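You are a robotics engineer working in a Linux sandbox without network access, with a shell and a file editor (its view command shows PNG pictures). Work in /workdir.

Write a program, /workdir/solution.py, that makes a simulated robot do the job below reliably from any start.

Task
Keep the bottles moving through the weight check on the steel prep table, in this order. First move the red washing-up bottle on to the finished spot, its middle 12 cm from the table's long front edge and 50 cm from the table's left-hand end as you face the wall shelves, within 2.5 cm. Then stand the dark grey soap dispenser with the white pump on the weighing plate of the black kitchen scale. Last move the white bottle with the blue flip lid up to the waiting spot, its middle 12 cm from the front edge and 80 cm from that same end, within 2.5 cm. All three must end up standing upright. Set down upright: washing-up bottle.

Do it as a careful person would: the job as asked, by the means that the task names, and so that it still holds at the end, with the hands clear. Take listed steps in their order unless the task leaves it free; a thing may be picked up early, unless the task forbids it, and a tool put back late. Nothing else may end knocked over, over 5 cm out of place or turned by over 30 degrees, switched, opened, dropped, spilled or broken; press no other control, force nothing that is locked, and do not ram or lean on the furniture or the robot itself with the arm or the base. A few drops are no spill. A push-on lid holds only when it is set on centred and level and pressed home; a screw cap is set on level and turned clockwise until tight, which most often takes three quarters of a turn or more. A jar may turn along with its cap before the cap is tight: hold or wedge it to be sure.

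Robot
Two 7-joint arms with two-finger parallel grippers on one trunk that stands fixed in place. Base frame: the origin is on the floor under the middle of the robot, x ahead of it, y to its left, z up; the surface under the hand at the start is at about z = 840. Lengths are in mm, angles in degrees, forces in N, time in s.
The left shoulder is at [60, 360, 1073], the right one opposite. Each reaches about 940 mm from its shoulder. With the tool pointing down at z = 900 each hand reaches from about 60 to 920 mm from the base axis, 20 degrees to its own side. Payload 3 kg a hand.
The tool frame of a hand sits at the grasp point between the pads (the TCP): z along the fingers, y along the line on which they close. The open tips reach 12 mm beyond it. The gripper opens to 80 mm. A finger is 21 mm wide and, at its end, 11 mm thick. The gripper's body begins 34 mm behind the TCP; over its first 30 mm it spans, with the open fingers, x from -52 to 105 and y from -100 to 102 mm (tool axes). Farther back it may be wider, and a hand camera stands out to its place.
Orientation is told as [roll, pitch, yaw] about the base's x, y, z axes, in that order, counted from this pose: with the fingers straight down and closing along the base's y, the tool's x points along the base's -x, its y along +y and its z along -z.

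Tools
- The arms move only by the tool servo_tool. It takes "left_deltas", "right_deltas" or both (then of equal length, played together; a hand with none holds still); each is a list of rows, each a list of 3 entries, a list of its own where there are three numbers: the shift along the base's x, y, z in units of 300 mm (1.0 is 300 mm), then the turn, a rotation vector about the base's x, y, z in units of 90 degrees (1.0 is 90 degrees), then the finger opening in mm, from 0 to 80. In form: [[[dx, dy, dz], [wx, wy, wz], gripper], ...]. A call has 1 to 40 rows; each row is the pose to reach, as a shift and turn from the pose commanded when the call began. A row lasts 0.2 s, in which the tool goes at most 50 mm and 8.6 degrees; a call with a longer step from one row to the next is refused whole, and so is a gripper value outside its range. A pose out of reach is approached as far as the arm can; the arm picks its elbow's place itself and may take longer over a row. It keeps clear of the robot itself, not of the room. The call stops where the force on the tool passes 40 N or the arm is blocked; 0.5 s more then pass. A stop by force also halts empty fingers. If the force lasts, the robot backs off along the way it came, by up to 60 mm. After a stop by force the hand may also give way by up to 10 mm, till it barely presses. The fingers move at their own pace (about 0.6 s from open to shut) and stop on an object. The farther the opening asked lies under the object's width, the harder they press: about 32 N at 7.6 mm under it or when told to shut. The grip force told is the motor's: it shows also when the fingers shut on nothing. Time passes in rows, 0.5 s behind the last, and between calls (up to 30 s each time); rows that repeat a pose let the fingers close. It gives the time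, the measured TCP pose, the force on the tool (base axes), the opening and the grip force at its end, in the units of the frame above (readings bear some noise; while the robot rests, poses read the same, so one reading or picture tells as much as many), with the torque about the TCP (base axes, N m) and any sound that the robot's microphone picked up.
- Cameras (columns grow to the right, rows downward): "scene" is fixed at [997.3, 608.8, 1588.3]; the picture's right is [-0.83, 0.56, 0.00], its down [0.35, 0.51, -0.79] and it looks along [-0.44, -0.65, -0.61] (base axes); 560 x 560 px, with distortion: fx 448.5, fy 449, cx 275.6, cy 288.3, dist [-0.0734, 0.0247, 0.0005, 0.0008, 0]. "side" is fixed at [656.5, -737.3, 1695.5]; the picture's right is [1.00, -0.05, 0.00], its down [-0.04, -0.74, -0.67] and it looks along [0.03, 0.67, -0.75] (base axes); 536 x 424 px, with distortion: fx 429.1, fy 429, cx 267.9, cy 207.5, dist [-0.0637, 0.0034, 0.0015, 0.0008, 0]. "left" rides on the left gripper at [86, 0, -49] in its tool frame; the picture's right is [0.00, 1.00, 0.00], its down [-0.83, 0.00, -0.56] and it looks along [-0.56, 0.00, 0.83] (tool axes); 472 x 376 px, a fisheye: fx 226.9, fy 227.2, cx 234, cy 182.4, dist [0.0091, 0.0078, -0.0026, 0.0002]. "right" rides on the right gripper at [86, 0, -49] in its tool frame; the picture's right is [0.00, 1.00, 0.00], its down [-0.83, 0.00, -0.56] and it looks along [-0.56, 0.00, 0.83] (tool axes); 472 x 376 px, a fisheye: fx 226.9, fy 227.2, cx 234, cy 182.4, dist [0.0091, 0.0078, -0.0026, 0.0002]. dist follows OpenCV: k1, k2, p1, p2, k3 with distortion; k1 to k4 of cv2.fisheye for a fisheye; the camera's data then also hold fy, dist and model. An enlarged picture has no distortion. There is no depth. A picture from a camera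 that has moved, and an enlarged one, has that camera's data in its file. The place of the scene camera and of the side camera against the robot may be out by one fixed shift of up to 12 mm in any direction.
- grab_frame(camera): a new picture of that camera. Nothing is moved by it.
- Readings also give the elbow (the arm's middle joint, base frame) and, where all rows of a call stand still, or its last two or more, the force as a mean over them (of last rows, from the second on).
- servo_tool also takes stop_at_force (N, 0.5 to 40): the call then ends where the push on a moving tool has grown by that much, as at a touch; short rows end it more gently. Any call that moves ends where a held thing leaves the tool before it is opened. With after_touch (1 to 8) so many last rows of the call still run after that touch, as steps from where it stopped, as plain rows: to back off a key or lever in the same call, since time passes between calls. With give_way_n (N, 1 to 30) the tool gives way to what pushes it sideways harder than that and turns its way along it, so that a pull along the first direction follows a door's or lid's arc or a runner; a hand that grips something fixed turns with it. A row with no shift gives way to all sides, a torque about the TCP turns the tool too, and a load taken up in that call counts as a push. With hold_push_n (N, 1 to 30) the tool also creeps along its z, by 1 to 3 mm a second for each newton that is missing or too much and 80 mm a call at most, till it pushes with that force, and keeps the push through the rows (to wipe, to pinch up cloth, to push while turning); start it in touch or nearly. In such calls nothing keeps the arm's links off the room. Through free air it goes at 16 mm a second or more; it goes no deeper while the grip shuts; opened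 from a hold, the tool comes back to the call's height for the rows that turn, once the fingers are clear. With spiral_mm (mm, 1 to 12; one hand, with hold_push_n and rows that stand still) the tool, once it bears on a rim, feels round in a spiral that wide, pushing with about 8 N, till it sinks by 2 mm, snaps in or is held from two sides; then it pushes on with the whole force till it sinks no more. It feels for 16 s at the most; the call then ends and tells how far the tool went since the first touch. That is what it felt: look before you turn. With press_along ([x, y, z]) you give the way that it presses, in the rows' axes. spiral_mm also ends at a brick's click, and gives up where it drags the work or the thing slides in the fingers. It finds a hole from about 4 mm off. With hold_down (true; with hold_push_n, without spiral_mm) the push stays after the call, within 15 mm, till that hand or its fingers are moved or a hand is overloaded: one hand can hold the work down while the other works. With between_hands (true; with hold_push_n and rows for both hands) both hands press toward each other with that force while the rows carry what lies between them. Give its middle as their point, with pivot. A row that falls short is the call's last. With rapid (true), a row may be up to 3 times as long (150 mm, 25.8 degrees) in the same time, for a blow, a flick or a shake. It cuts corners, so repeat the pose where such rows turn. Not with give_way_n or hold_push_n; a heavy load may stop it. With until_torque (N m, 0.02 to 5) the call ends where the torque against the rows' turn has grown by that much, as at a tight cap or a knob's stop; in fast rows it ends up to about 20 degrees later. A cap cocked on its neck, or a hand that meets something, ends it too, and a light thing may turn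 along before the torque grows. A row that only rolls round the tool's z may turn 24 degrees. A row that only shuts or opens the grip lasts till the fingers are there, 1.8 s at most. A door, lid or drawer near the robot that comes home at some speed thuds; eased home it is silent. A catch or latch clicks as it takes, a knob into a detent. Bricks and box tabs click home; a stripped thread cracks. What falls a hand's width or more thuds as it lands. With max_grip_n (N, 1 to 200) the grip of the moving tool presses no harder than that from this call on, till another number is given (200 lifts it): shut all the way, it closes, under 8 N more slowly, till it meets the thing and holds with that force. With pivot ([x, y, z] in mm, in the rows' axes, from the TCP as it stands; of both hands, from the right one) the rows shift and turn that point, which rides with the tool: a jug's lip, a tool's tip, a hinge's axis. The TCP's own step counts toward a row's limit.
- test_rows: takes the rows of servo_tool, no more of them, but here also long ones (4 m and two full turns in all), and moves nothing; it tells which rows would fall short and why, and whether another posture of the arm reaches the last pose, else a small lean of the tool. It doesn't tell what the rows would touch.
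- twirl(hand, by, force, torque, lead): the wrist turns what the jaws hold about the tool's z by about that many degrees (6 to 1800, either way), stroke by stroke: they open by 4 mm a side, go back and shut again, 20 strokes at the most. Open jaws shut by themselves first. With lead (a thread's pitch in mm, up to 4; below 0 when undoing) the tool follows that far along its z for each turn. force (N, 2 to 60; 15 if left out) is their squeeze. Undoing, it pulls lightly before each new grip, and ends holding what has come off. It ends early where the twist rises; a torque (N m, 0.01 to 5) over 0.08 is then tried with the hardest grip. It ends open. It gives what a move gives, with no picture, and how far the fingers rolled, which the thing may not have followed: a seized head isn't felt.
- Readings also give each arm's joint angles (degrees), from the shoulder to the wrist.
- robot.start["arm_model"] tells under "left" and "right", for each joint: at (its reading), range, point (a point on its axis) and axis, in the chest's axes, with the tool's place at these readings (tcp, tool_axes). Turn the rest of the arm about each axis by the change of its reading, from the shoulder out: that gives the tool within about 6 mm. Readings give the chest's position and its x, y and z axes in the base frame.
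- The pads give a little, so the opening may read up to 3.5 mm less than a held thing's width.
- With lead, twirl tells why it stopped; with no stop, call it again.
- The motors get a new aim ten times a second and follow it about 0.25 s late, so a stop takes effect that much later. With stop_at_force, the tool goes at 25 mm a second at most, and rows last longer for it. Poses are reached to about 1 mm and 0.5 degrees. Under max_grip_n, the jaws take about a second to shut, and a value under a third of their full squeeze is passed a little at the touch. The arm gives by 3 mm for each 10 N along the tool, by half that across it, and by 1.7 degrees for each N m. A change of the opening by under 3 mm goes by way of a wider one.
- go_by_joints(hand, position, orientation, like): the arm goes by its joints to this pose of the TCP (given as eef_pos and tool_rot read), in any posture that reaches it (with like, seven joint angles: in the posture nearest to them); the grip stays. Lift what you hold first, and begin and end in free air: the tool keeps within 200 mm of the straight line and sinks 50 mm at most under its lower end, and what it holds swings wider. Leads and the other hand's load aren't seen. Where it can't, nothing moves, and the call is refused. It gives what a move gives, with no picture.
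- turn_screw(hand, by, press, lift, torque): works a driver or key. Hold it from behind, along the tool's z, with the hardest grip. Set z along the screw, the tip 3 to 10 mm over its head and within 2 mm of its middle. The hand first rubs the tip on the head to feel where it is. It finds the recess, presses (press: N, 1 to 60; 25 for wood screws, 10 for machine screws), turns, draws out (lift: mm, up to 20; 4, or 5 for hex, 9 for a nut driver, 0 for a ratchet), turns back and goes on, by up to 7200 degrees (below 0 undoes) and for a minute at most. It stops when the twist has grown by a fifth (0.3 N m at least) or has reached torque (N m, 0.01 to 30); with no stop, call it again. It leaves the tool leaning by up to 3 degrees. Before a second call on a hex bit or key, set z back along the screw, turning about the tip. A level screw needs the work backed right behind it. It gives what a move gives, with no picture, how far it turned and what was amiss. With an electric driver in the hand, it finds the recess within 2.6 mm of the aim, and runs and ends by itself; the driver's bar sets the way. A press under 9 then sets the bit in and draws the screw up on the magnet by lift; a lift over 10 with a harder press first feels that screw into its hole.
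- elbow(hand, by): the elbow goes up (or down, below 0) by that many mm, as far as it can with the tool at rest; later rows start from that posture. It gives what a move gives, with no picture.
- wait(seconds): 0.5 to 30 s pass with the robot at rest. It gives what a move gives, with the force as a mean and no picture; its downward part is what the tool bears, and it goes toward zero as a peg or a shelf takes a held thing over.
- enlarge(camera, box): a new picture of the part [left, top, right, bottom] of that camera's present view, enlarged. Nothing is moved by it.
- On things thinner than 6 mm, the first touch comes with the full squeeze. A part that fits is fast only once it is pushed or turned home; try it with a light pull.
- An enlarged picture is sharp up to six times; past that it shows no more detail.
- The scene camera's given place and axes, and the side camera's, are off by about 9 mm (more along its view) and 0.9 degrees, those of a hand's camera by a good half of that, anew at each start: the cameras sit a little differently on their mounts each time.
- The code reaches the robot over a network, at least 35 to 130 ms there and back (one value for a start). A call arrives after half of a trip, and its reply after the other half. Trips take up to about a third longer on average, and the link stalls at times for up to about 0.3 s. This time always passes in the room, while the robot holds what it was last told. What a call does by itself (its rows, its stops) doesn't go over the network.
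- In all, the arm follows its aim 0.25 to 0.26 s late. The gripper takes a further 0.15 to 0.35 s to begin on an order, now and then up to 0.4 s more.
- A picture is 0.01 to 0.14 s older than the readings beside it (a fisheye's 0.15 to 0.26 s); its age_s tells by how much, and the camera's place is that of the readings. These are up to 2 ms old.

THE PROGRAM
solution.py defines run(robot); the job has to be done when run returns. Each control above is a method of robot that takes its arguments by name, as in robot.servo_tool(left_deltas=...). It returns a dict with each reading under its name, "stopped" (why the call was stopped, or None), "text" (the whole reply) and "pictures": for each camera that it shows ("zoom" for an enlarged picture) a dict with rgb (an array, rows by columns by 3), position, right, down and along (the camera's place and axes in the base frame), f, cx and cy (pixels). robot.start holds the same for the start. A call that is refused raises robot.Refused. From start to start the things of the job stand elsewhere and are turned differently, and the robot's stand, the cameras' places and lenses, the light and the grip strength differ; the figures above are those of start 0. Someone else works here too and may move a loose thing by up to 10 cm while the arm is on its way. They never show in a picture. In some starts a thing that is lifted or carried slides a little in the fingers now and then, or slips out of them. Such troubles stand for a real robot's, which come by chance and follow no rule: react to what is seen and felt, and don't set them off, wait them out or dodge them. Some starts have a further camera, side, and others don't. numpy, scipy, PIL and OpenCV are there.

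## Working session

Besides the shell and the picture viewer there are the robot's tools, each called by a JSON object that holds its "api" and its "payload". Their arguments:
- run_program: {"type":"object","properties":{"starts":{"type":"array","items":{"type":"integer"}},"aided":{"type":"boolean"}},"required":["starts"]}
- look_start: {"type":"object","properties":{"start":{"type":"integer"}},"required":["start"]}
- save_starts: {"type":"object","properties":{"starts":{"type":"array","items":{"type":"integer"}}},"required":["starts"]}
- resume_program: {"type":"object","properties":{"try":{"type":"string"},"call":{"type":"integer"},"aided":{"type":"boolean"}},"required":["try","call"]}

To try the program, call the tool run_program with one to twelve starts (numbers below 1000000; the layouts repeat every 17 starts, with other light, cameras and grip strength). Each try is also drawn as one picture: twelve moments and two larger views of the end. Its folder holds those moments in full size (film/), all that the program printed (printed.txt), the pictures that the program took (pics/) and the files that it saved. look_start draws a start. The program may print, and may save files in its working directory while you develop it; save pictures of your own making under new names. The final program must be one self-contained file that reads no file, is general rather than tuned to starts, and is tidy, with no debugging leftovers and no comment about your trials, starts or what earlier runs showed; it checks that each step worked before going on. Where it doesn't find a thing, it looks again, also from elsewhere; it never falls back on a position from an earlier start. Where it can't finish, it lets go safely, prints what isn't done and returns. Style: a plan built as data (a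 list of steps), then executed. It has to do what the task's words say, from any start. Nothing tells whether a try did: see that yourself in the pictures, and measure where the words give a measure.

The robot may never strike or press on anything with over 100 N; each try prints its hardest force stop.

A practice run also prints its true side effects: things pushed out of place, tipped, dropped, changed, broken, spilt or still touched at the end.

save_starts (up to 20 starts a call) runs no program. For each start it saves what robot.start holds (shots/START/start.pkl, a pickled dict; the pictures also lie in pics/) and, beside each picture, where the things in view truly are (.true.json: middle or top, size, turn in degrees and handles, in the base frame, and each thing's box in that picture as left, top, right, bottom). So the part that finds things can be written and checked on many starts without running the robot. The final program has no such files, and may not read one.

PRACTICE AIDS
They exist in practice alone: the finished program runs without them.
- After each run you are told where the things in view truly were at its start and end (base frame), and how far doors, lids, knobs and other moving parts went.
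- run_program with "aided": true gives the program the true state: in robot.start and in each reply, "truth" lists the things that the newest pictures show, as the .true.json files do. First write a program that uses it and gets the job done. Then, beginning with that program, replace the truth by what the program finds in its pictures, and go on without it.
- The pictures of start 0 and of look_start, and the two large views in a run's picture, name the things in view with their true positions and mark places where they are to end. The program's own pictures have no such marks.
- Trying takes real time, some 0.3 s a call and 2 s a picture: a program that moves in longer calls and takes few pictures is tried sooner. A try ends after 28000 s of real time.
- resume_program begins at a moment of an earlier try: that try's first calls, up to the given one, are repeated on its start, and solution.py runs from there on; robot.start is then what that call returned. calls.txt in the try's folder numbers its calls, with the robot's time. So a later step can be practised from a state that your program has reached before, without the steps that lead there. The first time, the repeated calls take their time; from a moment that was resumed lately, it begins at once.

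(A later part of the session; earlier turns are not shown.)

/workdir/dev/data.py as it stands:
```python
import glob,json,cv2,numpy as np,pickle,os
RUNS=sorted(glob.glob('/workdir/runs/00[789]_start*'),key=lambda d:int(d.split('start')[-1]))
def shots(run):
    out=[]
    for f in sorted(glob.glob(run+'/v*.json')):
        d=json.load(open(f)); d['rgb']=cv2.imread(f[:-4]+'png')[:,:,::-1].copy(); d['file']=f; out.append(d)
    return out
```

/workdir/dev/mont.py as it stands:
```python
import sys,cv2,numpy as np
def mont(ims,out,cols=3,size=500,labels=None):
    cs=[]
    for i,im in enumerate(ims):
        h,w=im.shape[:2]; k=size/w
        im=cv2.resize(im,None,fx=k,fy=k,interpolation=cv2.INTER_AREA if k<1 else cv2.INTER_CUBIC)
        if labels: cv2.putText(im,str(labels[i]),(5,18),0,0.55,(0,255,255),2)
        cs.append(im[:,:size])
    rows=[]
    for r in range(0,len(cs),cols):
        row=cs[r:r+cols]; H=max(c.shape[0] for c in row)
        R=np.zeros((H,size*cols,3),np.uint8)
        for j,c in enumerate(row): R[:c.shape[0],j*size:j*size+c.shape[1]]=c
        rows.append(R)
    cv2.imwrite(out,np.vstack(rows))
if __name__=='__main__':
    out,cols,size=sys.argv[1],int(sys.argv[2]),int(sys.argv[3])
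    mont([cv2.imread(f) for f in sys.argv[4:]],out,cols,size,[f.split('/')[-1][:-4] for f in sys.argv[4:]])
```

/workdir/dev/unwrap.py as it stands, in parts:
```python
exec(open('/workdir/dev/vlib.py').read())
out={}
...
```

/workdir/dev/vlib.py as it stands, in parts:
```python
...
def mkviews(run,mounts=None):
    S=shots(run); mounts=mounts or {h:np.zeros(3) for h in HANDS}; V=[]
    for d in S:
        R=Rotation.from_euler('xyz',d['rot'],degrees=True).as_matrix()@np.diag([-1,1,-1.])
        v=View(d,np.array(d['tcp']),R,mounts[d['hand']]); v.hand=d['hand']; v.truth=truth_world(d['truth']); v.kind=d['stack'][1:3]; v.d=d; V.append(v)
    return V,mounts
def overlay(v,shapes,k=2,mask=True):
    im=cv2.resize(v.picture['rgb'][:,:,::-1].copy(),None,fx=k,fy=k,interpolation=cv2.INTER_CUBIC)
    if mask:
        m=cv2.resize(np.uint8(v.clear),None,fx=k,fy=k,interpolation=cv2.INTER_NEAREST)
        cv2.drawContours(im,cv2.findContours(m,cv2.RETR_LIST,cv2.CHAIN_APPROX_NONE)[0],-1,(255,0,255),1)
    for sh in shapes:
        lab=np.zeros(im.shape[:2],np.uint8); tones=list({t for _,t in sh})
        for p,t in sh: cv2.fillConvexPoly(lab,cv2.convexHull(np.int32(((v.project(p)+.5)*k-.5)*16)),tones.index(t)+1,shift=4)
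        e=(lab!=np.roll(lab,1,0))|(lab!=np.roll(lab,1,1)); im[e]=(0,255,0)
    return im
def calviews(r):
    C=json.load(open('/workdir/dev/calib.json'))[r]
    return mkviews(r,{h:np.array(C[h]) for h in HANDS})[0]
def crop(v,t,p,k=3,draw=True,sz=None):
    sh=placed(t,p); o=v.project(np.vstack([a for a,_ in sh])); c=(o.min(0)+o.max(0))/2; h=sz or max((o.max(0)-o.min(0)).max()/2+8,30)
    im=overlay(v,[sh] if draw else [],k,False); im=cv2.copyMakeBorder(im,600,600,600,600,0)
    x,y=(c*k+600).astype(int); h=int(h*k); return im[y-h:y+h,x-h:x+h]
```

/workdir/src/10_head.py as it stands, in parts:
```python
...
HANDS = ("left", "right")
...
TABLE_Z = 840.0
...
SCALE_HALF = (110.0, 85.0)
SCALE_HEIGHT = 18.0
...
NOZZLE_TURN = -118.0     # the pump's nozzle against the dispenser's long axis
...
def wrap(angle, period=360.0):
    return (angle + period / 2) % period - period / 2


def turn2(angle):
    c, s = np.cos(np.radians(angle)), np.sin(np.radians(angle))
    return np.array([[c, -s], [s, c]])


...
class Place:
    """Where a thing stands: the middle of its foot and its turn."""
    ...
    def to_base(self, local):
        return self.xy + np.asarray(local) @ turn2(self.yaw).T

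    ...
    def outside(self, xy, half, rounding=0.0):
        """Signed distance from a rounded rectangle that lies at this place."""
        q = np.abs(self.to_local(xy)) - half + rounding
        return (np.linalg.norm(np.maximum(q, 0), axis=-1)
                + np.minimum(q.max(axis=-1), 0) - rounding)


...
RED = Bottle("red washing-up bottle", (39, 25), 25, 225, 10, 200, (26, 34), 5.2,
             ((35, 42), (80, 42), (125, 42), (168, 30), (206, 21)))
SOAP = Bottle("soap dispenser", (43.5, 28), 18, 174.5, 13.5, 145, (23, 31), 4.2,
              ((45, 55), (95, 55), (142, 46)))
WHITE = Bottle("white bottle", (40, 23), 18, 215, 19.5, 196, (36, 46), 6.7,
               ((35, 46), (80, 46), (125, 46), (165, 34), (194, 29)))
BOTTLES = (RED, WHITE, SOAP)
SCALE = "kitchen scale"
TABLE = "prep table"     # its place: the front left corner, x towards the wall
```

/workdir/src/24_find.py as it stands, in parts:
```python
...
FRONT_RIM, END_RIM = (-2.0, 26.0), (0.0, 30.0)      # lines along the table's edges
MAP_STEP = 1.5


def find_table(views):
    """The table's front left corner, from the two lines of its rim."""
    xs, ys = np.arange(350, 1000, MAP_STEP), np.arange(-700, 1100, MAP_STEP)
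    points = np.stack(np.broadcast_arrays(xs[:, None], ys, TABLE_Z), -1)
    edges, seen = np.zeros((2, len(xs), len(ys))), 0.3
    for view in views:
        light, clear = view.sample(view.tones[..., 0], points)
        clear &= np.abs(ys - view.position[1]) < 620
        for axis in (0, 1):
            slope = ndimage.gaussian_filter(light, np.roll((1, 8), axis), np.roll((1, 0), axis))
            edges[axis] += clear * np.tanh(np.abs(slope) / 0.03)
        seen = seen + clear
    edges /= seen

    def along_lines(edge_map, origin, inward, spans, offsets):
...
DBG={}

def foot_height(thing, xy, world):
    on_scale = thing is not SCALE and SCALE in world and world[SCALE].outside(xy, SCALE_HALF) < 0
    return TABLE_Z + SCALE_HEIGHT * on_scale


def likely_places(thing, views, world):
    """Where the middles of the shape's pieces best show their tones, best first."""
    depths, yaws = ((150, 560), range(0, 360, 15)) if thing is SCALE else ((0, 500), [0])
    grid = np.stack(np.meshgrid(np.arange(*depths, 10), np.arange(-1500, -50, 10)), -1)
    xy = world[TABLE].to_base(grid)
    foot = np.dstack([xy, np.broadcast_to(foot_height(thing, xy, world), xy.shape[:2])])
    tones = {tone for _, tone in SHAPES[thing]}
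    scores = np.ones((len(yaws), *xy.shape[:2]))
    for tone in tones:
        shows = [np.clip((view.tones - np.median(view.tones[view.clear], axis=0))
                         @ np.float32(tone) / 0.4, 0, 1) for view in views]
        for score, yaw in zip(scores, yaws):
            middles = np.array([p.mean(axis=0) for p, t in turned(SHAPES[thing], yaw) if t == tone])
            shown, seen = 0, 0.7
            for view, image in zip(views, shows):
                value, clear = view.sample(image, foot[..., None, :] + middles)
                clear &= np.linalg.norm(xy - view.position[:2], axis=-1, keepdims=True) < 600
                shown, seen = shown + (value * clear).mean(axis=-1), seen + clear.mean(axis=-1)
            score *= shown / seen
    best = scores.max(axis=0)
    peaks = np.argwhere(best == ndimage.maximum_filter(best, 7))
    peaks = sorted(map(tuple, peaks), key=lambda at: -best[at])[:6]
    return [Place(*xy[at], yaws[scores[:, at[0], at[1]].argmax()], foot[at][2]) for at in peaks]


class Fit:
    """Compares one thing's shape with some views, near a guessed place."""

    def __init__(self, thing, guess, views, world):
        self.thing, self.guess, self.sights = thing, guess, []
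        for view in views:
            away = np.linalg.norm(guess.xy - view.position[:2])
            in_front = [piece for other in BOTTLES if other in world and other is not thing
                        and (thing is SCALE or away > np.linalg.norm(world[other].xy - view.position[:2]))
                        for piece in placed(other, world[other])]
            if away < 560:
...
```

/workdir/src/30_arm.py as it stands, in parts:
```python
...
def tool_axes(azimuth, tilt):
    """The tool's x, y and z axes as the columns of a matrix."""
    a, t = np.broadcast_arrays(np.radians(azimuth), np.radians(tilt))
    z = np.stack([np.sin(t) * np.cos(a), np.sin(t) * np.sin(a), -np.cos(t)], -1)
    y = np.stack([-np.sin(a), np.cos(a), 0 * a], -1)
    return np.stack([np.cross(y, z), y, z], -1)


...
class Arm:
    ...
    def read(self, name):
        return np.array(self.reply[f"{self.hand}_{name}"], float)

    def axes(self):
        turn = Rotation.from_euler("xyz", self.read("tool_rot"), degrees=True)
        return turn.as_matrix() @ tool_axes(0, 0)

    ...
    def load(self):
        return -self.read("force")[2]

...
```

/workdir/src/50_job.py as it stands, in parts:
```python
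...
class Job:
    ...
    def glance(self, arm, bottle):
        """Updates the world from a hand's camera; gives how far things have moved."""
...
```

View /workdir/viz/a.png

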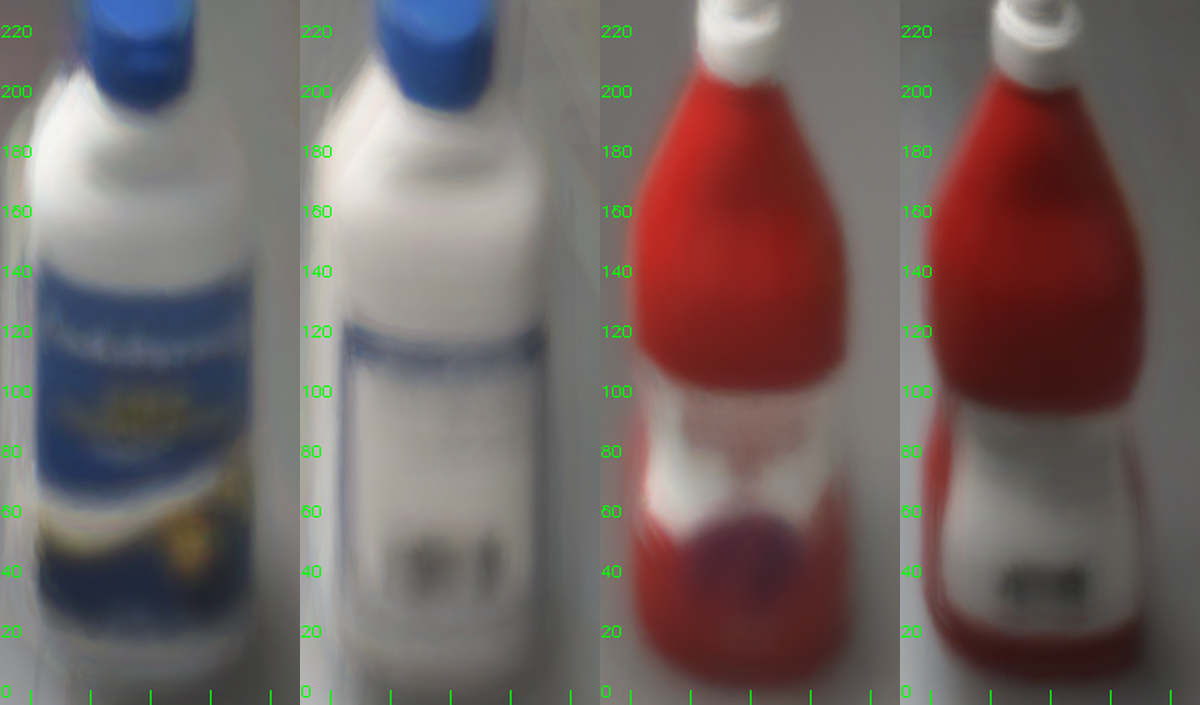

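```bash
cd /workdir; mkdir -p dev/old; cp src/2*.py dev/old/; cat > src/20_shapes.py <<'E'


# ---------------------------------------------------------------- shapes
# A shape is a list of convex pieces. Each piece has a tone: how it differs
# from its surroundings in lightness, redness and blueness.

LIGHT, DARK, REDDISH, BLUISH = (1, 0, 0), (-1, 0, 0), (0, 1.5, 0), (0, 0, 2)
PALE, NAVY = (0.5, 0, 0), (-0.5, 0, 0.5)
PADS = "finger pads"


def ring(z, half_x, half_y=None, rounding=None, middle=(0, 0)):
    """The outline of a circle or a rounded rectangle at a height."""
    half = np.array([half_x, half_y or half_x])
    rounding = half.min() if rounding is None else rounding
    angle = np.radians(np.arange(9, 360, 18))
    round_ = np.column_stack([np.cos(angle), np.sin(angle)])
    xy = middle + np.sign(round_) * (half - rounding) + rounding * round_
    return np.column_stack([xy, np.full(len(xy), z)])


def stack(tone, *rings):
    return [(np.vstack(pair), tone) for pair in zip(rings, rings[1:])]


def prism(tone, heights, *outline, **more):
    return stack(tone, *[ring(z, *outline, **more) for z in heights])


class Shape:
    def __init__(self, *parts):
        points, tones = zip(*[piece for part in parts for piece in part])
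        self.points, self.tones = np.array(points), np.array(tones)
        self.heights = self.points[..., 2].mean(axis=1)

    def at(self, place):
        """The pieces' points when the thing stands at a place."""
        return np.dstack([place.to_base(self.points[..., :2]), self.points[..., 2] + place.z])


SHAPES = {
    RED: Shape(
        stack(REDDISH, ring(0, 38, 20), ring(30, 40.5, 16.5), ring(65, 35, 12.5), ring(95, 37, 23),
              ring(125, 37, 24), ring(160, 23, 18), ring(194, 12.5)),
        prism(LIGHT, (194, 210), 15), prism(LIGHT, (211, 223.5), 8.5)),
    WHITE: Shape(
        prism(PALE, (0, 20, 133, 148.5), 40, 21, 19), prism(NAVY, (20, 133), 36, 12, middle=(0, -10)),
        stack(PALE, ring(148.5, 40, 21, 19), ring(168, 29, 16.5), ring(191, 16.5)),
        prism(BLUISH, (191, 214), 19.5)),
    SOAP: Shape(
        prism(DARK, (0, 60, 117.5), 41.5, 26, 17.5), prism(LIGHT, (117.5, 122.5), 42, 26.5, 19.5),
        prism(LIGHT, (126, 141.5), 15), prism(LIGHT, (144, 157), 8),
        stack(LIGHT, ring(153.5, 10), ring(169.5, 14), ring(173, 11.5)),
        stack(LIGHT, ring(168, 4), ring(168, 4, middle=turn2(NOZZLE_TURN) @ (33.5, 0)))),
    SCALE: Shape(
        prism(DARK, (4.5, 18), 106.5, 83.5, 8), prism(LIGHT, (18, 18), 13, 31, 1, middle=(-86, 0))),
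    PADS: Shape(*[
        stack(DARK, ring(-4.5, 10, 4.5, 1, (0, 45 * side)), ring(11.5, 7.5, 5, 1, (-1, 45.5 * side)))
        for side in (-1, 1)]),
}
HAND_SHAPE = Shape(
    *[stack(LIGHT, ring(14, 12, 9, 1, (0, 47 * side)), ring(-10, 13, 12, 1, (0, 50 * side)),
            ring(-36, 16, 17, 1, (0, 57 * side))) for side in (-1, 1)],
    *[prism(LIGHT, (-33, -70), 26, 11, 1, middle=(0, y)) for y in range(-130, 131, 20)])
E
cat > src/22_view.py <<'E'


# ---------------------------------------------------------------- seeing

FINE, COARSE, ROUGH = 1, 2, 4       # how many times a picture is shrunk for comparing
FAINTEST = np.float32([0.05, 0.025, 0.02])    # contrast that counts, for each part of a tone


def contrast(image):
    return cv2.GaussianBlur(image, (0, 0), 1) - cv2.GaussianBlur(image, (0, 0), 3)


def pyramid(image):
    return {k: cv2.resize(np.float32(image), None, fx=1 / k, fy=1 / k, interpolation=cv2.INTER_AREA)
            for k in (FINE, COARSE, ROUGH)}


class View:
    """A hand camera's picture, prepared for comparing with shapes."""

    def __init__(self, picture, tool_position, tool_axes, mount_error):
        self.picture, self.mount_error = picture, mount_error
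        self.tool_position, self.tool_axes = tool_position, tool_axes
        self.axes = np.array([picture["right"], picture["down"], picture["along"]], float)
        r, g, b = cv2.split(np.float32(picture["rgb"]))
        total = r + g + b + 40
        self.lightness = np.log(total)
        tones = cv2.merge([self.lightness, np.maximum(r - np.maximum(g, b), 0) / total,
                           np.maximum(b - np.maximum(r, g), 0) / total])
        self.signs = {k: np.tanh(contrast(image) / FAINTEST / k ** 0.75)
                      for k, image in pyramid(tones).items()}
        self.lit = cv2.erode(np.uint8(cv2.blur(total, (3, 3)) > 55), np.ones((11, 11))) > 0

    @cached_property
    def clear(self):
        """Where the picture shows the room rather than the hand."""
        return self.lit & ~self.covered(self.on_tool(HAND_SHAPE))

    @property
    def position(self):
        return np.array(self.picture["position"]) + self.mount_error @ self.axes

    def distance(self, xy):
        return np.linalg.norm(xy - self.position[:2])

    def on_tool(self, shape):
        return self.tool_position + shape.points @ self.tool_axes.T

    def project(self, points):
        """Pixel positions of points in the base frame."""
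        p = self.picture
        local = (points - self.position) @ self.axes.T
        aside = np.hypot(local[..., 0], local[..., 1]) + 1e-6
        angle = np.arctan2(aside, local[..., 2])
        radius = angle * np.polyval([*p["dist"][3::-1], 1], np.minimum(angle, 1.6) ** 2)
        return (p["cx"], p["cy"]) + (radius / aside)[..., None] * local[..., :2] * (p["f"], p["fy"])

    def sample(self, points):
        """The lightness at points, and whether these are in clear view."""
        where = np.moveaxis(self.project(points)[..., ::-1], -1, 0)
        return (ndimage.map_coordinates(self.lightness, where, order=1),
                ndimage.map_coordinates(self.clear, where, order=0))

    def covered(self, pieces):
        mask = np.zeros(self.lit.shape, np.uint8)
        for points in pieces:
            cv2.fillConvexPoly(mask, cv2.convexHull(np.int32(self.project(points))), 1)
        return cv2.dilate(mask, np.ones((5, 5))) > 0

    def compare(self, shape, pieces, level, masks):
        """How much of a shape's outline the picture bears out, and how much it could."""
        outlines = (self.project(pieces) + 0.5) / level
        size = masks[level].shape[::-1]
        low = np.clip(outlines.min(axis=(0, 1)) - 6, 0, size).astype(int)
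        high = np.clip(outlines.max(axis=(0, 1)) + 6, 0, size).astype(int)
        if (high - low).min() < 2:
            return np.zeros(2)
        canvas = np.zeros((*(3 * (high - low))[::-1], 3), np.int8)
        corners = np.int32(((outlines - low) * 3 - 0.5) * 16)
        away = np.linalg.norm(pieces.mean(axis=1) - self.position, axis=1)
        for i in np.lexsort((-away, shape.heights)):
            cv2.fillConvexPoly(canvas, cv2.convexHull(corners[i]), (2 * shape.tones[i]).tolist(), shift=4)
        drawn = cv2.resize(np.float32(canvas), tuple(high - low), interpolation=cv2.INTER_AREA)
        window = np.s_[low[1]:high[1], low[0]:high[0]]
        expected = contrast(drawn) * masks[level][window][..., None] * (level / 6)
        return np.array([np.vdot(expected, self.signs[level][window]), np.abs(expected).sum()])


def climb(score, start, steps, halvings):
    """Takes ever shorter steps to where the score is highest."""
    best, top = np.array(start, float), score(start)
    steps = np.diag(steps) if np.ndim(steps) == 1 else steps
    for moves in (steps / 2 ** k for k in range(halvings + 1)):
        for _ in range(12):
            before = top
            for move in moves:
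                for trial in (best + move, best - move):
                    if (value := score(trial)) > top:
                        best, top = trial, value
                        break
            if top == before:
                break
    return best, top


def calibrate(views):
    """Finds how far a camera sits off its stated place, from the finger pads in its views."""
    pads, masks = SHAPES[PADS], [pyramid(view.lit) for view in views]

    def score(error, level):
        views[0].mount_error[:] = error
        agreed, possible = sum(view.compare(pads, view.on_tool(pads), level, mask)
                               for view, mask in zip(views, masks))
        return agreed / possible

    steps = np.array([[1, 0, 0], [0, 1, 0], [0, 0.6, 1.4]])      # across and towards the pads
    tries = np.mgrid[-8:9:4, -8:9:4, -5:6:5].reshape(3, -1).T @ steps
    rough = max(tries, key=lambda error: score(error, COARSE))
    rough, _ = climb(lambda error: score(error, COARSE), rough, 2 * steps, 0)
    views[0].mount_error[:], _ = climb(lambda error: score(error, FINE), rough, steps, 2)
E
python3 - <<'E'
s=open('/workdir/dev/old/24_find.py').read()
a=s.index('def foot_height')
s=s[:a].replace('view.sample(view.tones[..., 0], points)','view.sample(points)')
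s+='''
def foot_height(thing, xy, world):
    on_scale = thing is not SCALE and SCALE in world and world[SCALE].outside(xy, SCALE_HALF) < 0
    return TABLE_Z + SCALE_HEIGHT * on_scale


class Fit:
    """Compares one thing's shape with some views.

    With a place, the parts of the views that show bottles in front of it are left out.
    """

    def __init__(self, thing, views, world, near=None):
        self.thing, self.world, self.shape, self.sights = thing, world, SHAPES[thing], []
        for view in views:
            in_front = [piece for other in BOTTLES if near and other in world and other is not thing
                        and (thing is SCALE or view.distance(world[other].xy) < view.distance(near.xy))
                        for piece in SHAPES[other].at(world[other])]
            if near is None or view.distance(near.xy) < SIGHT:
                self.sights.append((view, pyramid(view.clear & ~view.covered(in_front))))
        self.near = near

    def place(self, state):
        z = foot_height(self.thing, state[:2], self.world)
        return Place(state[0], state[1], wrap(state[2]), z)

    def compare(self, state, level):
        pieces = self.shape.at(self.place(state))
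        return sum((view.compare(self.shape, pieces, level, masks) for view, masks in self.sights
                    if self.near or view.distance(state[:2]) < SIGHT), np.zeros(2))

    def score(self, state, level=FINE):
        agreed, possible = self.compare(state, level)
        return agreed / (possible + 25)

    def best(self, yaws):
        """The best place near the given one, starting from some turns, and its score."""
        def coarse(state):
            return self.score(state, COARSE)

        def fine(state):
            return climb(self.score, state, (2, 2, 4), 1)

        state = max(([*self.near.xy, yaw] for yaw in yaws), key=coarse)
        state, _ = climb(coarse, state, (8, 8, 12), 1)
        turned = [climb(coarse, (*state[:2], yaw), (4, 4, 8), 0) for yaw in yaws]
        state, _ = max(turned, key=lambda fit: fit[1])
        fits = fine(state), fine(state + (0, 0, 180))
        state, score = max(fits, key=lambda fit: fit[1])
        DBG['flip']=abs(fits[0][1]-fits[-1][1])
        return self.place(state), score


def likely_places(thing, views, world):
    """Where a thing's blurred shape best fits the views, best first."""
    depths, yaws = ((200, 560), (0, 45, 90, 135)) if thing is SCALE else ((10, 500), (45, 135))
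    grid = np.stack(np.meshgrid(np.arange(*depths, 24), np.arange(-1500, -50, 24)), -1)
    xy, fit = world[TABLE].to_base(grid), Fit(thing, views, world)
    scores = np.array([[max(fit.score((*at, yaw), ROUGH) for yaw in yaws) for at in row] for row in xy])
    peaks = scores == ndimage.maximum_filter(scores, 3)
    return [Place(*at) for at in xy[peaks][np.argsort(-scores[peaks])[:6]]]
'''
s=s.replace('MAP_STEP = 1.5\n','MAP_STEP = 1.5\nSIGHT = 560.0            # things further from a camera are not judged by it\n')
open('/workdir/src/24_find.py','w').write(s)
s=open('/workdir/dev/vlib.py').read()
a=s.index('def overlay'); b=s.index('def calviews')
s=s[:a]+'''def overlay(v,items,k=2,mask=True):
    im=cv2.resize(v.picture['rgb'][:,:,::-1].copy(),None,fx=k,fy=k,interpolation=cv2.INTER_CUBIC)
    if mask:
        m=cv2.resize(np.uint8(v.clear),None,fx=k,fy=k,interpolation=cv2.INTER_NEAREST)
        cv2.drawContours(im,cv2.findContours(m,cv2.RETR_LIST,cv2.CHAIN_APPROX_NONE)[0],-1,(255,0,255),1)
    for t,pl in items:
        sh=SHAPES[t]; P=sh.at(pl); lab=np.zeros(im.shape[:2],np.uint8); tones=list({tuple(t) for t in sh.tones})
        for i in np.lexsort((-np.linalg.norm(P.mean(1)-v.position,axis=1),sh.heights)): cv2.fillConvexPoly(lab,cv2.convexHull(np.int32(((v.project(P[i])+.5)*k-.5)*16)),tones.index(tuple(sh.tones[i]))+1,shift=4)
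        e=(lab!=np.roll(lab,1,0))|(lab!=np.roll(lab,1,1)); im[e]=(0,255,0)
    return im
'''+s[b:]
s=s.replace("sh=placed(t,p); o=v.project(np.vstack([a for a,_ in sh]))","sh=(t,p); o=v.project(SHAPES[t].at(p).reshape(-1,3))")
open('/workdir/dev/vlib.py','w').write(s)
E
cat > dev/dbg1.py <<'E'
exec(open('/workdir/dev/vlib.py').read())
import multiprocessing as mp,time
OLD=json.load(open('/workdir/dev/mounts.json'))
def one(r):
    V,M=mkviews(r); L=[]; t0=time.time()
    for h in HANDS:
        calibrate([v for v in V if v.hand==h][:2])
        e=np.array(OLD[r][h]); L.append(np.abs(M[h]-e[:3]).max())
    vs=V[:4]; T=V[3].truth; w={TABLE:find_table(vs)}; s='%2s '%r.split('start')[-1]
    s+='T %4.1f %4.1f'%tuple(w[TABLE].to_base((120,-650))-T[TABLE].to_base((120,-650)))
    for t in (SCALE,*BOTTLES):
        G=likely_places(t,vs,w); R=[]
        for g in G:
            p,q=Fit(t,vs,w,g).best(range(0,360,30)); R.append((p,q,np.linalg.norm(p.xy-T[t].xy),DBG['flip']))
        good=[i for i,x in enumerate(R) if x[2]<15]; bad=max(x[1] for x in R if x[2]>=15)
        if good:
            k=max(good,key=lambda i:R[i][1]); p,q,d,f=R[k]; w[t]=p
            s+=' | #%d %2.0f %4.0f q%.2f/%.2f'%(k,d,wrap(p.yaw-T[t].yaw,180 if t is RED else 360),q,bad)+(' f%.3f'%f if t is SOAP else '')
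        else: s+=' | NONE %.2f'%bad
    print(s,'cal %.1f'%max(L),'%.0fs'%(time.time()-t0),flush=True); return r,{h:M[h].tolist() for h in HANDS}
with mp.Pool(2) as p: json.dump(dict(p.map(one,RUNS,1)),open('/workdir/dev/calib.json','w'))
E
export OMP_NUM_THREADS=1 OPENBLAS_NUM_THREADS=1; time python3 dev/dbg1.py
```

```text
 0 T -1.0  0.0 | #0  1    0 q0.57/0.24 | #0  2    2 q0.56/0.16 | #0  0    0 q0.44/0.22 | #0  0    0 q0.69/0.19 f0.031 cal 1.2 33s
 1 T  2.0 -4.0 | #0  5    0 q0.58/0.31 | #0  3   -2 q0.52/0.15 | #0  2   10 q0.58/0.17 | #0  3   -1 q0.63/0.20 f0.048 cal 0.8 36s
 2 T -1.0 -1.0 | #0  2    0 q0.57/0.23 | #0  1    2 q0.58/0.18 | #0  2    0 q0.53/0.19 | #0  2   -1 q0.73/0.18 f0.021 cal 1.2 28s
 3 T  2.0 -2.0 | #0  2    0 q0.54/0.35 | #0  1    0 q0.64/0.18 | #0  1    0 q0.69/0.20 | #0  1    1 q0.73/0.21 f0.067 cal 0.8 29s
 4 T  0.0  0.0 | #0  2    0 q0.66/0.31 | #0  1    4 q0.51/0.14 | #0  1    0 q0.40/0.24 | #0  0    0 q0.70/0.22 f0.029 cal 1.8 29s
 5 T -2.6 -5.7 | #0  8    0 q0.68/0.26 | #0  4    6 q0.61/0.21 | #0  4   76 q0.45/0.26 | #0  6    1 q0.73/0.21 f0.046 cal 1.1 28s
 6 T  1.3 -6.5 | #0  6    0 q0.61/0.29 | #0  3   -8 q0.45/0.18 | #0  1   58 q0.45/0.24 | #0  3   -1 q0.76/0.21 f0.061 cal 1.2 30s
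 7 T  1.4 -4.8 | #0  2    0 q0.66/0.32 | #0  0   -2 q0.59/0.16 | #0  1   -2 q0.51/0.10 | #0  1    1 q0.69/0.21 f0.055 cal 0.3 28s
 8 T -0.8  0.3 | #0  3    0 q0.63/0.27 | #0  2   -4 q0.62/0.14 | #0  3   -2 q0.46/0.22 | #0  3    1 q0.74/0.25 f0.058 cal 2.2 29s
 9 T -2.6 -4.7 | #0  4    0 q0.59/0.30 | #0  3    0 q0.52/0.15 | #0  3   74 q0.42/0.18 | #0  4    2 q0.69/0.22 f0.029 cal 1.4 30s
10 T -3.0 -4.0 | #0  6    0 q0.64/0.27 | #0  4   -4 q0.55/0.14 | #0  4   -2 q0.53/0.24 | #0  6    0 q0.63/0.25 f0.027 cal 1.0 29s
11 T -1.6  4.7 | #0  4    0 q0.51/0.31 | #0  2    0 q0.56/0.17 | #0  4    2 q0.47/0.19 | #0  3    0 q0.63/0.21 f0.021 cal 1.9 29s
12 T -0.8 -3.0 | #0  3    0 q0.68/0.26 | #0  1   -4 q0.63/0.16 | #0  1   -2 q0.55/0.25 | #0  2    0 q0.76/0.25 f0.049 cal 1.6 29s
13 T -2.0 -4.0 | #0  1    0 q0.68/0.26 | #0  3   -4 q0.50/0.18 | #1  1   72 q0.49/0.23 | #0  2    0 q0.62/0.22 f0.032 cal 0.8 30s
14 T -4.0  0.0 | #0  5    0 q0.69/0.31 | #0  4   -2 q0.55/0.13 | #0  2    0 q0.54/0.23 | #0  4    2 q0.60/0.25 f0.040 cal 1.5 32s
15 T  0.0 -2.0 | #0  2    0 q0.62/0.26 | #0  2    0 q0.45/0.13 | #0  1    4 q0.60/0.24 | #0  2    1 q0.62/0.26 f0.031 cal 1.0 30s
16 T -1.0  1.0 | #0  1    0 q0.55/0.33 | #0  2    2 q0.60/0.14 | #0  1    2 q0.59/0.23 | #0  2   -2 q0.71/0.23 f0.049 cal 1.0 30s
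real	4m37.901s
user	8m37.227s
sys	0m2.801s
```

```bash
cd /workdir; cat > dev/dbg2.py <<'E'
exec(open('/workdir/dev/vlib.py').read())
ims=[]
for i,yaw in ((5,76),(6,58),(9,74),(13,72)):
    V=calviews(RUNS[i])[:4]; T=V[3].truth; p=T[WHITE]
    f=Fit(WHITE,V,T,p); print(i,[ (y,round(climb(f.score,(p.x,p.y,y),[[2,0,0],[0,2,0]]*np.ones(1),1)[1],2)) for y in range(-90,91,30)], [(y,round(f.score((p.x,p.y,y),COARSE),2)) for y in range(-90,91,30)])
    for v,_ in f.sights[-2:]:
        ims+=[crop(v,WHITE,p,4,False),crop(v,WHITE,p,4),crop(v,WHITE,replace(p,yaw=yaw),4)]
mont(ims,'/workdir/viz/a.png',6,260)
E
python3 dev/dbg2.py
```

```text
5 [(-90, np.float64(0.44)), (-60, np.float64(0.42)), (-30, np.float64(0.37)), (0, np.float64(0.43)), (30, np.float64(0.38)), (60, np.float64(0.43)), (90, np.float64(0.36))] [(-90, np.float64(0.33)), (-60, np.float64(0.28)), (-30, np.float64(0.27)), (0, np.float64(0.29)), (30, np.float64(0.29)), (60, np.float64(0.31)), (90, np.float64(0.28))]
6 [(-90, np.float64(0.41)), (-60, np.float64(0.43)), (-30, np.float64(0.38)), (0, np.float64(0.42)), (30, np.float64(0.4)), (60, np.float64(0.45)), (90, np.float64(0.31))] [(-90, np.float64(0.35)), (-60, np.float64(0.32)), (-30, np.float64(0.33)), (0, np.float64(0.35)), (30, np.float64(0.34)), (60, np.float64(0.37)), (90, np.float64(0.26))]
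9 [(-90, np.float64(0.4)), (-60, np.float64(0.37)), (-30, np.float64(0.32)), (0, np.float64(0.4)), (30, np.float64(0.35)), (60, np.float64(0.39)), (90, np.float64(0.33))] [(-90, np.float64(0.33)), (-60, np.float64(0.28)), (-30, np.float64(0.29)), (0, np.float64(0.33)), (30, np.float64(0.3)), (60, np.float64(0.3)), (90, np.float64(0.29))]
13 [(-90, np.float64(0.37)), (-60, np.float64(0.38)), (-30, np.float64(0.37)), (0, np.float64(0.42)), (30, np.float64(0.36)), (60, np.float64(0.43)), (90, np.float64(0.38))] [(-90, np.float64(0.36)), (-60, np.float64(0.36)), (-30, np.float64(0.38)), (0, np.float64(0.4)), (30, np.float64(0.36)), (60, np.float64(0.38)), (90, np.float64(0.33))]
```

View /workdir/viz/a.png

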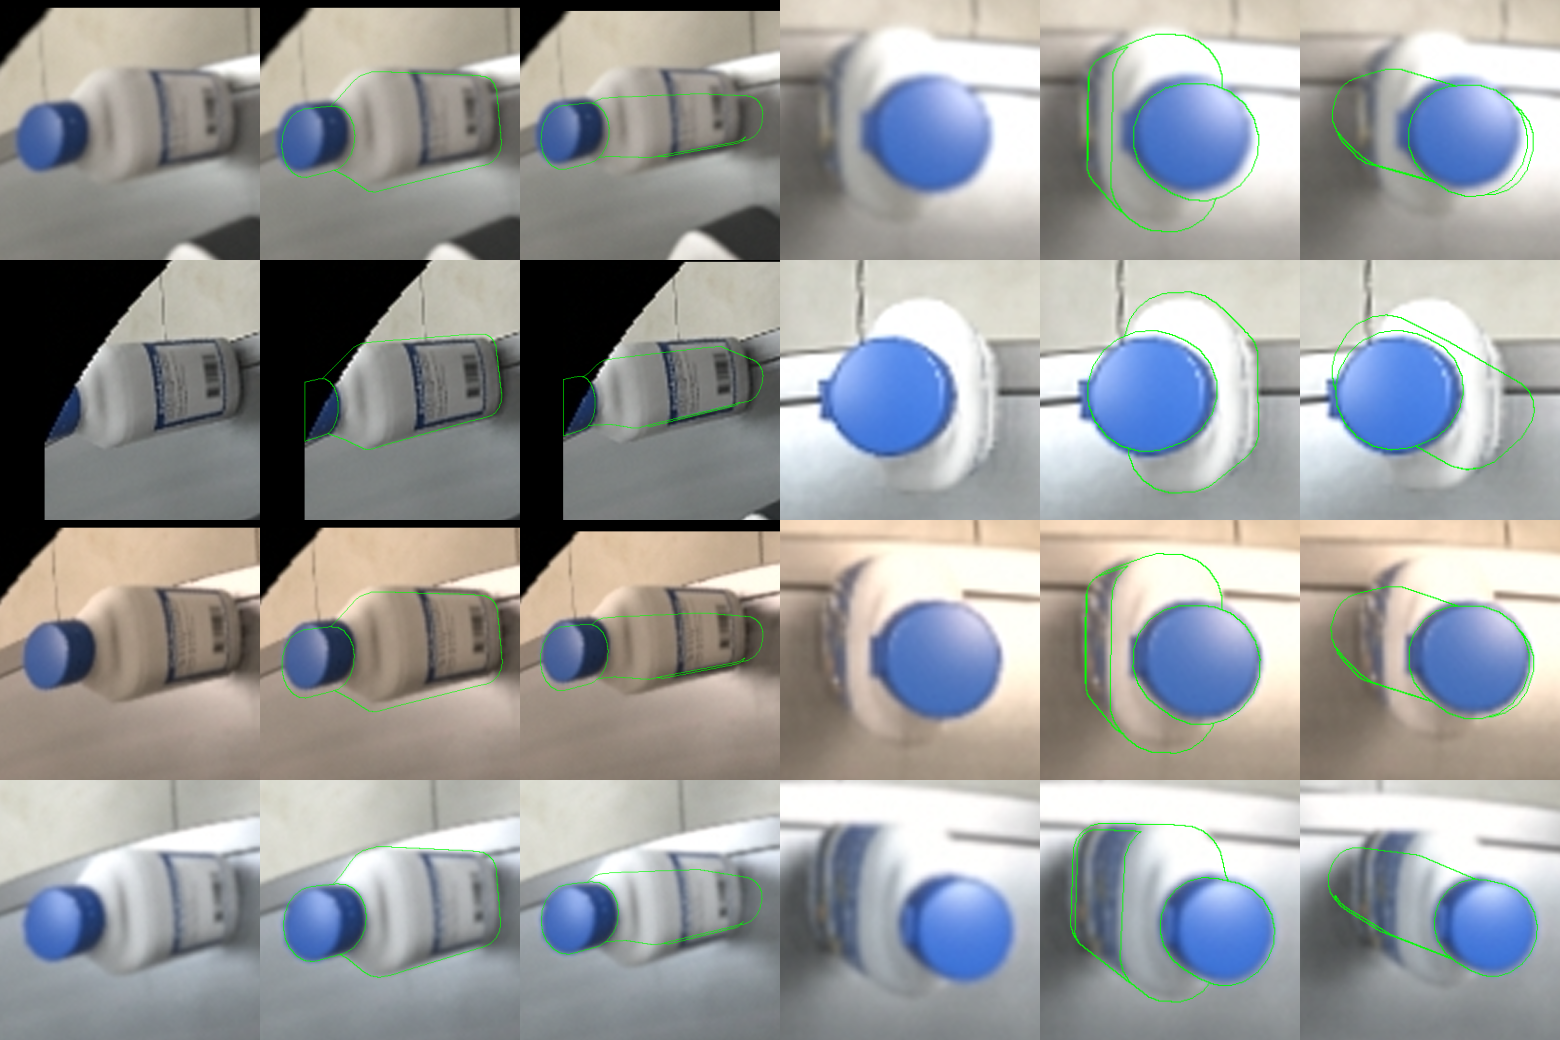

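```bash
cd /workdir; python3 - <<'E'
s=open('src/20_shapes.py').read()
s=s.replace('''        prism(PALE, (0, 20, 133, 148.5), 40, 21, 19), prism(NAVY, (20, 133), 36, 12, middle=(0, -10)),
''','''        prism(PALE, (0, 20, 108, 118, 133, 148.5), 40, 21, 19),
        prism(NAVY, (20, 108, 118, 133), 36, 12, middle=(0, -10)),      # front label
        prism(NAVY, (108, 118), 34, 12, middle=(0, 10)),                # band on the back label
''').replace('''prism(BLUISH, (191, 214), 19.5)),''','''prism(BLUISH, (191, 214), 19.5), prism(BLUISH, (205, 211), 6, 4, 1, middle=(0, -19.5))),''')
open('src/20_shapes.py','w').write(s)
s=open('src/24_find.py').read()
s=s.replace('''        return agreed / (possible + 25)

    def best''','''        return agreed / np.sqrt(possible + 25)

    def share(self, state, level=FINE):
        agreed, possible = self.compare(state, level)
        return agreed / (possible + 25)

    def best''').replace('''        state, score = max(fits, key=lambda fit: fit[1])
        DBG['flip']=abs(fits[0][1]-fits[-1][1])
        return self.place(state), score''','''        state, score = max(fits, key=lambda fit: fit[1])
        DBG['flip']=abs(fits[0][1]-fits[-1][1])/score
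        return self.place(state), self.share(state)''').replace('max(fit.score((*at','max(fit.share((*at')
open('src/24_find.py','w').write(s)
E
cat > dev/dbg3.py <<'E'
exec(open('/workdir/dev/vlib.py').read())
import multiprocessing as mp,time
def one(r):
    V=calviews(r); vs=V[:4]; T=V[3].truth; s='%2s '%r.split('start')[-1]; t0=time.time()
    for t in (SCALE,*BOTTLES):
        g=replace(T[t],x=T[t].x+10,y=T[t].y-10); p,q=Fit(t,vs,T,g).best(range(15,360,30))
        s+=' | %2.0f %4.0f q%.2f f%.3f'%(np.linalg.norm(p.xy-T[t].xy),wrap(p.yaw-T[t].yaw,180 if t is RED else 360),q,DBG['flip'])
    print(s,'%.0fs'%(time.time()-t0),flush=True)
with mp.Pool(2) as p: p.map(one,RUNS,1)
E
export OMP_NUM_THREADS=1 OPENBLAS_NUM_THREADS=1; time python3 dev/dbg3.py
```

```text
 0  |  3   -1 q0.67 f0.320 |  2   -1 q0.56 f0.000 |  1   -1 q0.47 f0.191 |  0    1 q0.69 f0.065 6s
 1  |  4   -1 q0.58 f0.275 |  3   -3 q0.54 f0.000 |  3    3 q0.56 f0.125 |  4    0 q0.63 f0.064 6s
 2  |  3   -1 q0.67 f0.334 |  1    3 q0.58 f0.000 |  2    1 q0.54 f0.105 |  2    0 q0.73 f0.048 6s
 3  |  3   -1 q0.67 f0.285 |  1    1 q0.64 f0.000 |  1   -1 q0.68 f0.324 |  1    0 q0.73 f0.077 6s
 4  |  2   -1 q0.66 f0.313 |  1    3 q0.55 f0.000 |  1   -1 q0.42 f0.089 |  0    1 q0.70 f0.054 6s
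 5  |  8   -1 q0.68 f0.332 |  4    3 q0.61 f0.000 |  4   -3 q0.44 f0.182 |  6    2 q0.73 f0.077 5s
 6  |  5    1 q0.61 f0.298 |  3   -7 q0.45 f0.000 |  2   -1 q0.45 f0.184 |  2    0 q0.76 f0.074 4s
 7  |  1   -1 q0.67 f0.354 |  0   -5 q0.60 f0.000 |  1   -1 q0.55 f0.197 |  1    0 q0.69 f0.058 5s
 8  |  4    1 q0.68 f0.334 |  2   -5 q0.62 f0.000 |  2   -1 q0.46 f0.153 |  3    0 q0.74 f0.069 6s
 9  |  4   -1 q0.64 f0.316 |  3    1 q0.51 f0.000 |  2   -1 q0.40 f0.176 |  4    1 q0.69 f0.055 6s
10  |  6    1 q0.64 f0.289 |  4   -5 q0.55 f0.000 |  4    1 q0.49 f0.342 |  6    1 q0.63 f0.044 5s
11  |  3    1 q0.53 f0.341 |  3    1 q0.56 f0.000 |  3    1 q0.42 f0.152 |  3    1 q0.63 f0.043 6s
12  |  4   -1 q0.68 f0.300 |  1   -3 q0.64 f0.000 |  0   -1 q0.54 f0.296 |  2   -1 q0.76 f0.059 3s
13  |  1    1 q0.70 f0.319 |  2   -3 q0.56 f0.000 |  1    1 q0.46 f0.126 |  2    1 q0.62 f0.047 3s
14  |  5   -1 q0.69 f0.311 |  4   -1 q0.55 f0.000 |  3    1 q0.53 f0.221 |  4    3 q0.60 f0.066 3s
15  |  2    1 q0.68 f0.360 |  2   -5 q0.44 f0.000 |  1    1 q0.60 f0.139 |  2    0 q0.61 f0.044 4s
16  |  1    1 q0.68 f0.327 |  1    1 q0.61 f0.000 |  1    1 q0.58 f0.160 |  2   -1 q0.71 f0.056 4s
real	0m52.777s
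user	1m39.016s
sys	0m1.807s
```

```bash
cd /workdir; cat > dev/evalglance.py <<'E'
exec(open('/workdir/dev/vlib.py').read())
import multiprocessing as mp,time,pickle
def one(r):
    V=calviews(r); out=[]; rng=np.random.default_rng(1)
    for v in V:
        if v.kind[0]!='glance': continue
        T=v.truth; ax=v.tool_axes[:,2]
        def dist(b):
            d=np.array([*T[b].xy,T[b].z+b.grip_height])-v.tool_position; h=d@ax; return min(np.linalg.norm(d-h*ax),np.linalg.norm(d[:2]+0*ax[:2]))
        b=min(BOTTLES,key=dist); p=T[b]
        rng_=np.linalg.norm(np.array([*p.xy,p.z+b.grip_height])-v.tool_position)
        kind='after' if v.kind[1]=='perform' else 'grasp' if rng_<35 else 'hover'
        g=replace(p,x=p.x+rng.normal()*4,y=p.y+rng.normal()*4)
        f=Fit(b,[v],T,g); q,s=f.best(p.yaw+rng.normal()*6+np.arange(0,360,30)); 
        rec=dict(r=r,file=v.d['file'],b=b.name[:3],kind=kind,e=q.xy-p.xy,dy=wrap(q.yaw-p.yaw,180 if b is RED else 360),s=s,flip=DBG['flip'],others=[],tilt=np.degrees(np.arccos(-ax[2])))
        a=rng.uniform(0,6.3); rec['false']=[]
        for m in (30,60,100):
            g=replace(p,x=p.x+m*np.cos(a),y=p.y+m*np.sin(a)); q,s=Fit(b,[v],T,g).best([p.yaw]); rec['false'].append((m,np.linalg.norm(q.xy-p.xy),s))
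        for o in (SCALE,*BOTTLES):
            if o is not b:
                f=Fit(o,[v],T,T[o])
                if f.sights:
                    st=(*T[o].xy,T[o].yaw); pos=f.compare(st,FINE)[1]
                    full=v.compare(SHAPES[o],SHAPES[o].at(T[o]),FINE,pyramid(np.ones(v.lit.shape)))[1]
                    q,s=f.best([T[o].yaw])
                    a=rng.uniform(0,6.3); g=replace(T[o],x=T[o].x+70*np.cos(a),y=T[o].y+70*np.sin(a)); f2=Fit(o,[v],T,g); q2,s2=f2.best([T[o].yaw])
                    rec['others'].append((getattr(o,'name',o)[:3],v.distance(T[o].xy),pos,full,np.linalg.norm(q.xy-T[o].xy),s,np.linalg.norm(q2.xy-g.xy),s2))
        out.append(rec)
    return out
with mp.Pool(2) as p: R=sum(p.map(one,RUNS,1),[])
pickle.dump(R,open('/workdir/dev/glance.pkl','wb'))
for b in ('red','whi','soa'):
    for k in ('hover','grasp','after'):
        X=[x for x in R if x['b']==b and x['kind']==k]; e=np.array([np.linalg.norm(x['e']) for x in X]); dy=np.abs([x['dy'] for x in X]); s=np.array([x['s'] for x in X])
        F=[f for x in X for f in x['false']]
        print(b,k,len(X),'err',np.percentile(e,[50,90,100]).round(1),'yaw',np.percentile(dy,[50,90,100]).round(0),'n>20:',(dy>20).sum(),'s',np.percentile(s,[0,5,50]).round(2),'flip',np.percentile([x['flip'] for x in X],[0,10,50]).round(3),'false max',np.sort([f[2] for f in F if f[1]>10])[-3:].round(2))
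E
export OMP_NUM_THREADS=1 OPENBLAS_NUM_THREADS=1; time python3 dev/evalglance.py
```

```text
red hover 20 err [0.9 1.4 2.4] yaw [2. 2. 4.] n>20: 0 s [0.45 0.48 0.58] flip [0. 0. 0.] false max [0.13 0.13 0.13]
red grasp 19 err [0.8 1.8 3.1] yaw [2. 4. 8.] n>20: 0 s [0.22 0.29 0.39] flip [0. 0. 0.] false max [0.11 0.11 0.14]
red after 19 err [1.  1.4 1.9] yaw [2. 3. 4.] n>20: 0 s [0.39 0.53 0.59] flip [0. 0. 0.] false max [0.09 0.1  0.1 ]
whi hover 37 err [0.9 1.9 2.4] yaw [1. 2. 3.] n>20: 0 s [0.47 0.48 0.53] flip [0.136 0.164 0.2  ] false max [0.1  0.11 0.12]
whi grasp 37 err [ 0.8  1.6 12.7] yaw [ 1.  2. 53.] n>20: 2 s [0.08 0.29 0.38] flip [0.011 0.237 0.295] false max [0.14 0.15 0.16]
whi after 37 err [ 1.   1.5 27. ] yaw [  1.   2. 102.] n>20: 1 s [0.05 0.49 0.53] flip [0.118 0.146 0.181] false max [0.08 0.09 0.09]
soa hover 58 err [ 1.5  3.1 23.2] yaw [  1. 179. 180.] n>20: 8 s [0.18 0.44 0.61] flip [0.    0.    0.044] false max [0.23 0.24 0.26]
soa grasp 29 err [ 1.8 11.3 35.5] yaw [110. 178. 180.] n>20: 19 s [0.17 0.18 0.31] flip [0.    0.    0.005] false max [0.26 0.26 0.26]
soa after 29 err [ 1.5  3.3 18.2] yaw [  1. 178. 180.] n>20: 7 s [0.24 0.24 0.37] flip [0.    0.    0.014] false max [0.14 0.14 0.15]<string>:389: RuntimeWarning: invalid value encountered in scalar divide
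<string>:389: RuntimeWarning: invalid value encountered in scalar divide

real	7m0.199s
user	13m0.936s
sys	0m2.402s
```

```bash
cd /workdir; cat > dev/dbg4.py <<'E'
exec(open('/workdir/dev/vlib.py').read())
import pickle
R=pickle.load(open('/workdir/dev/glance.pkl','rb')); B={'red':RED,'whi':WHITE,'soa':SOAP}
sel=[x for x in R if x['b']=='whi' and x['s']<0.27]+[x for x in R if x['b']=='red' and x['s']<0.27]
for k,n in (('hover',4),('grasp',4),('after',4)): sel+=sorted([x for x in R if x['b']=='soa' and x['kind']==k],key=lambda x:x['s'])[:2*n:2]
ims=[];L=[]
for x in sel:
    v=[v for v in calviews(x['r']) if v.d['file']==x['file']][0]; b=B[x['b']]
    ims.append(overlay(v,[(b,v.truth[b])],1)); L.append('%s %s %s %.2f t%.0f'%(x['r'][-2:],x['file'][-9:-5],x['kind'],x['s'],x['tilt']))
mont(ims,'/workdir/viz/a.png',4,472,L)
E
python3 dev/dbg4.py
```

```text
(no output)
```

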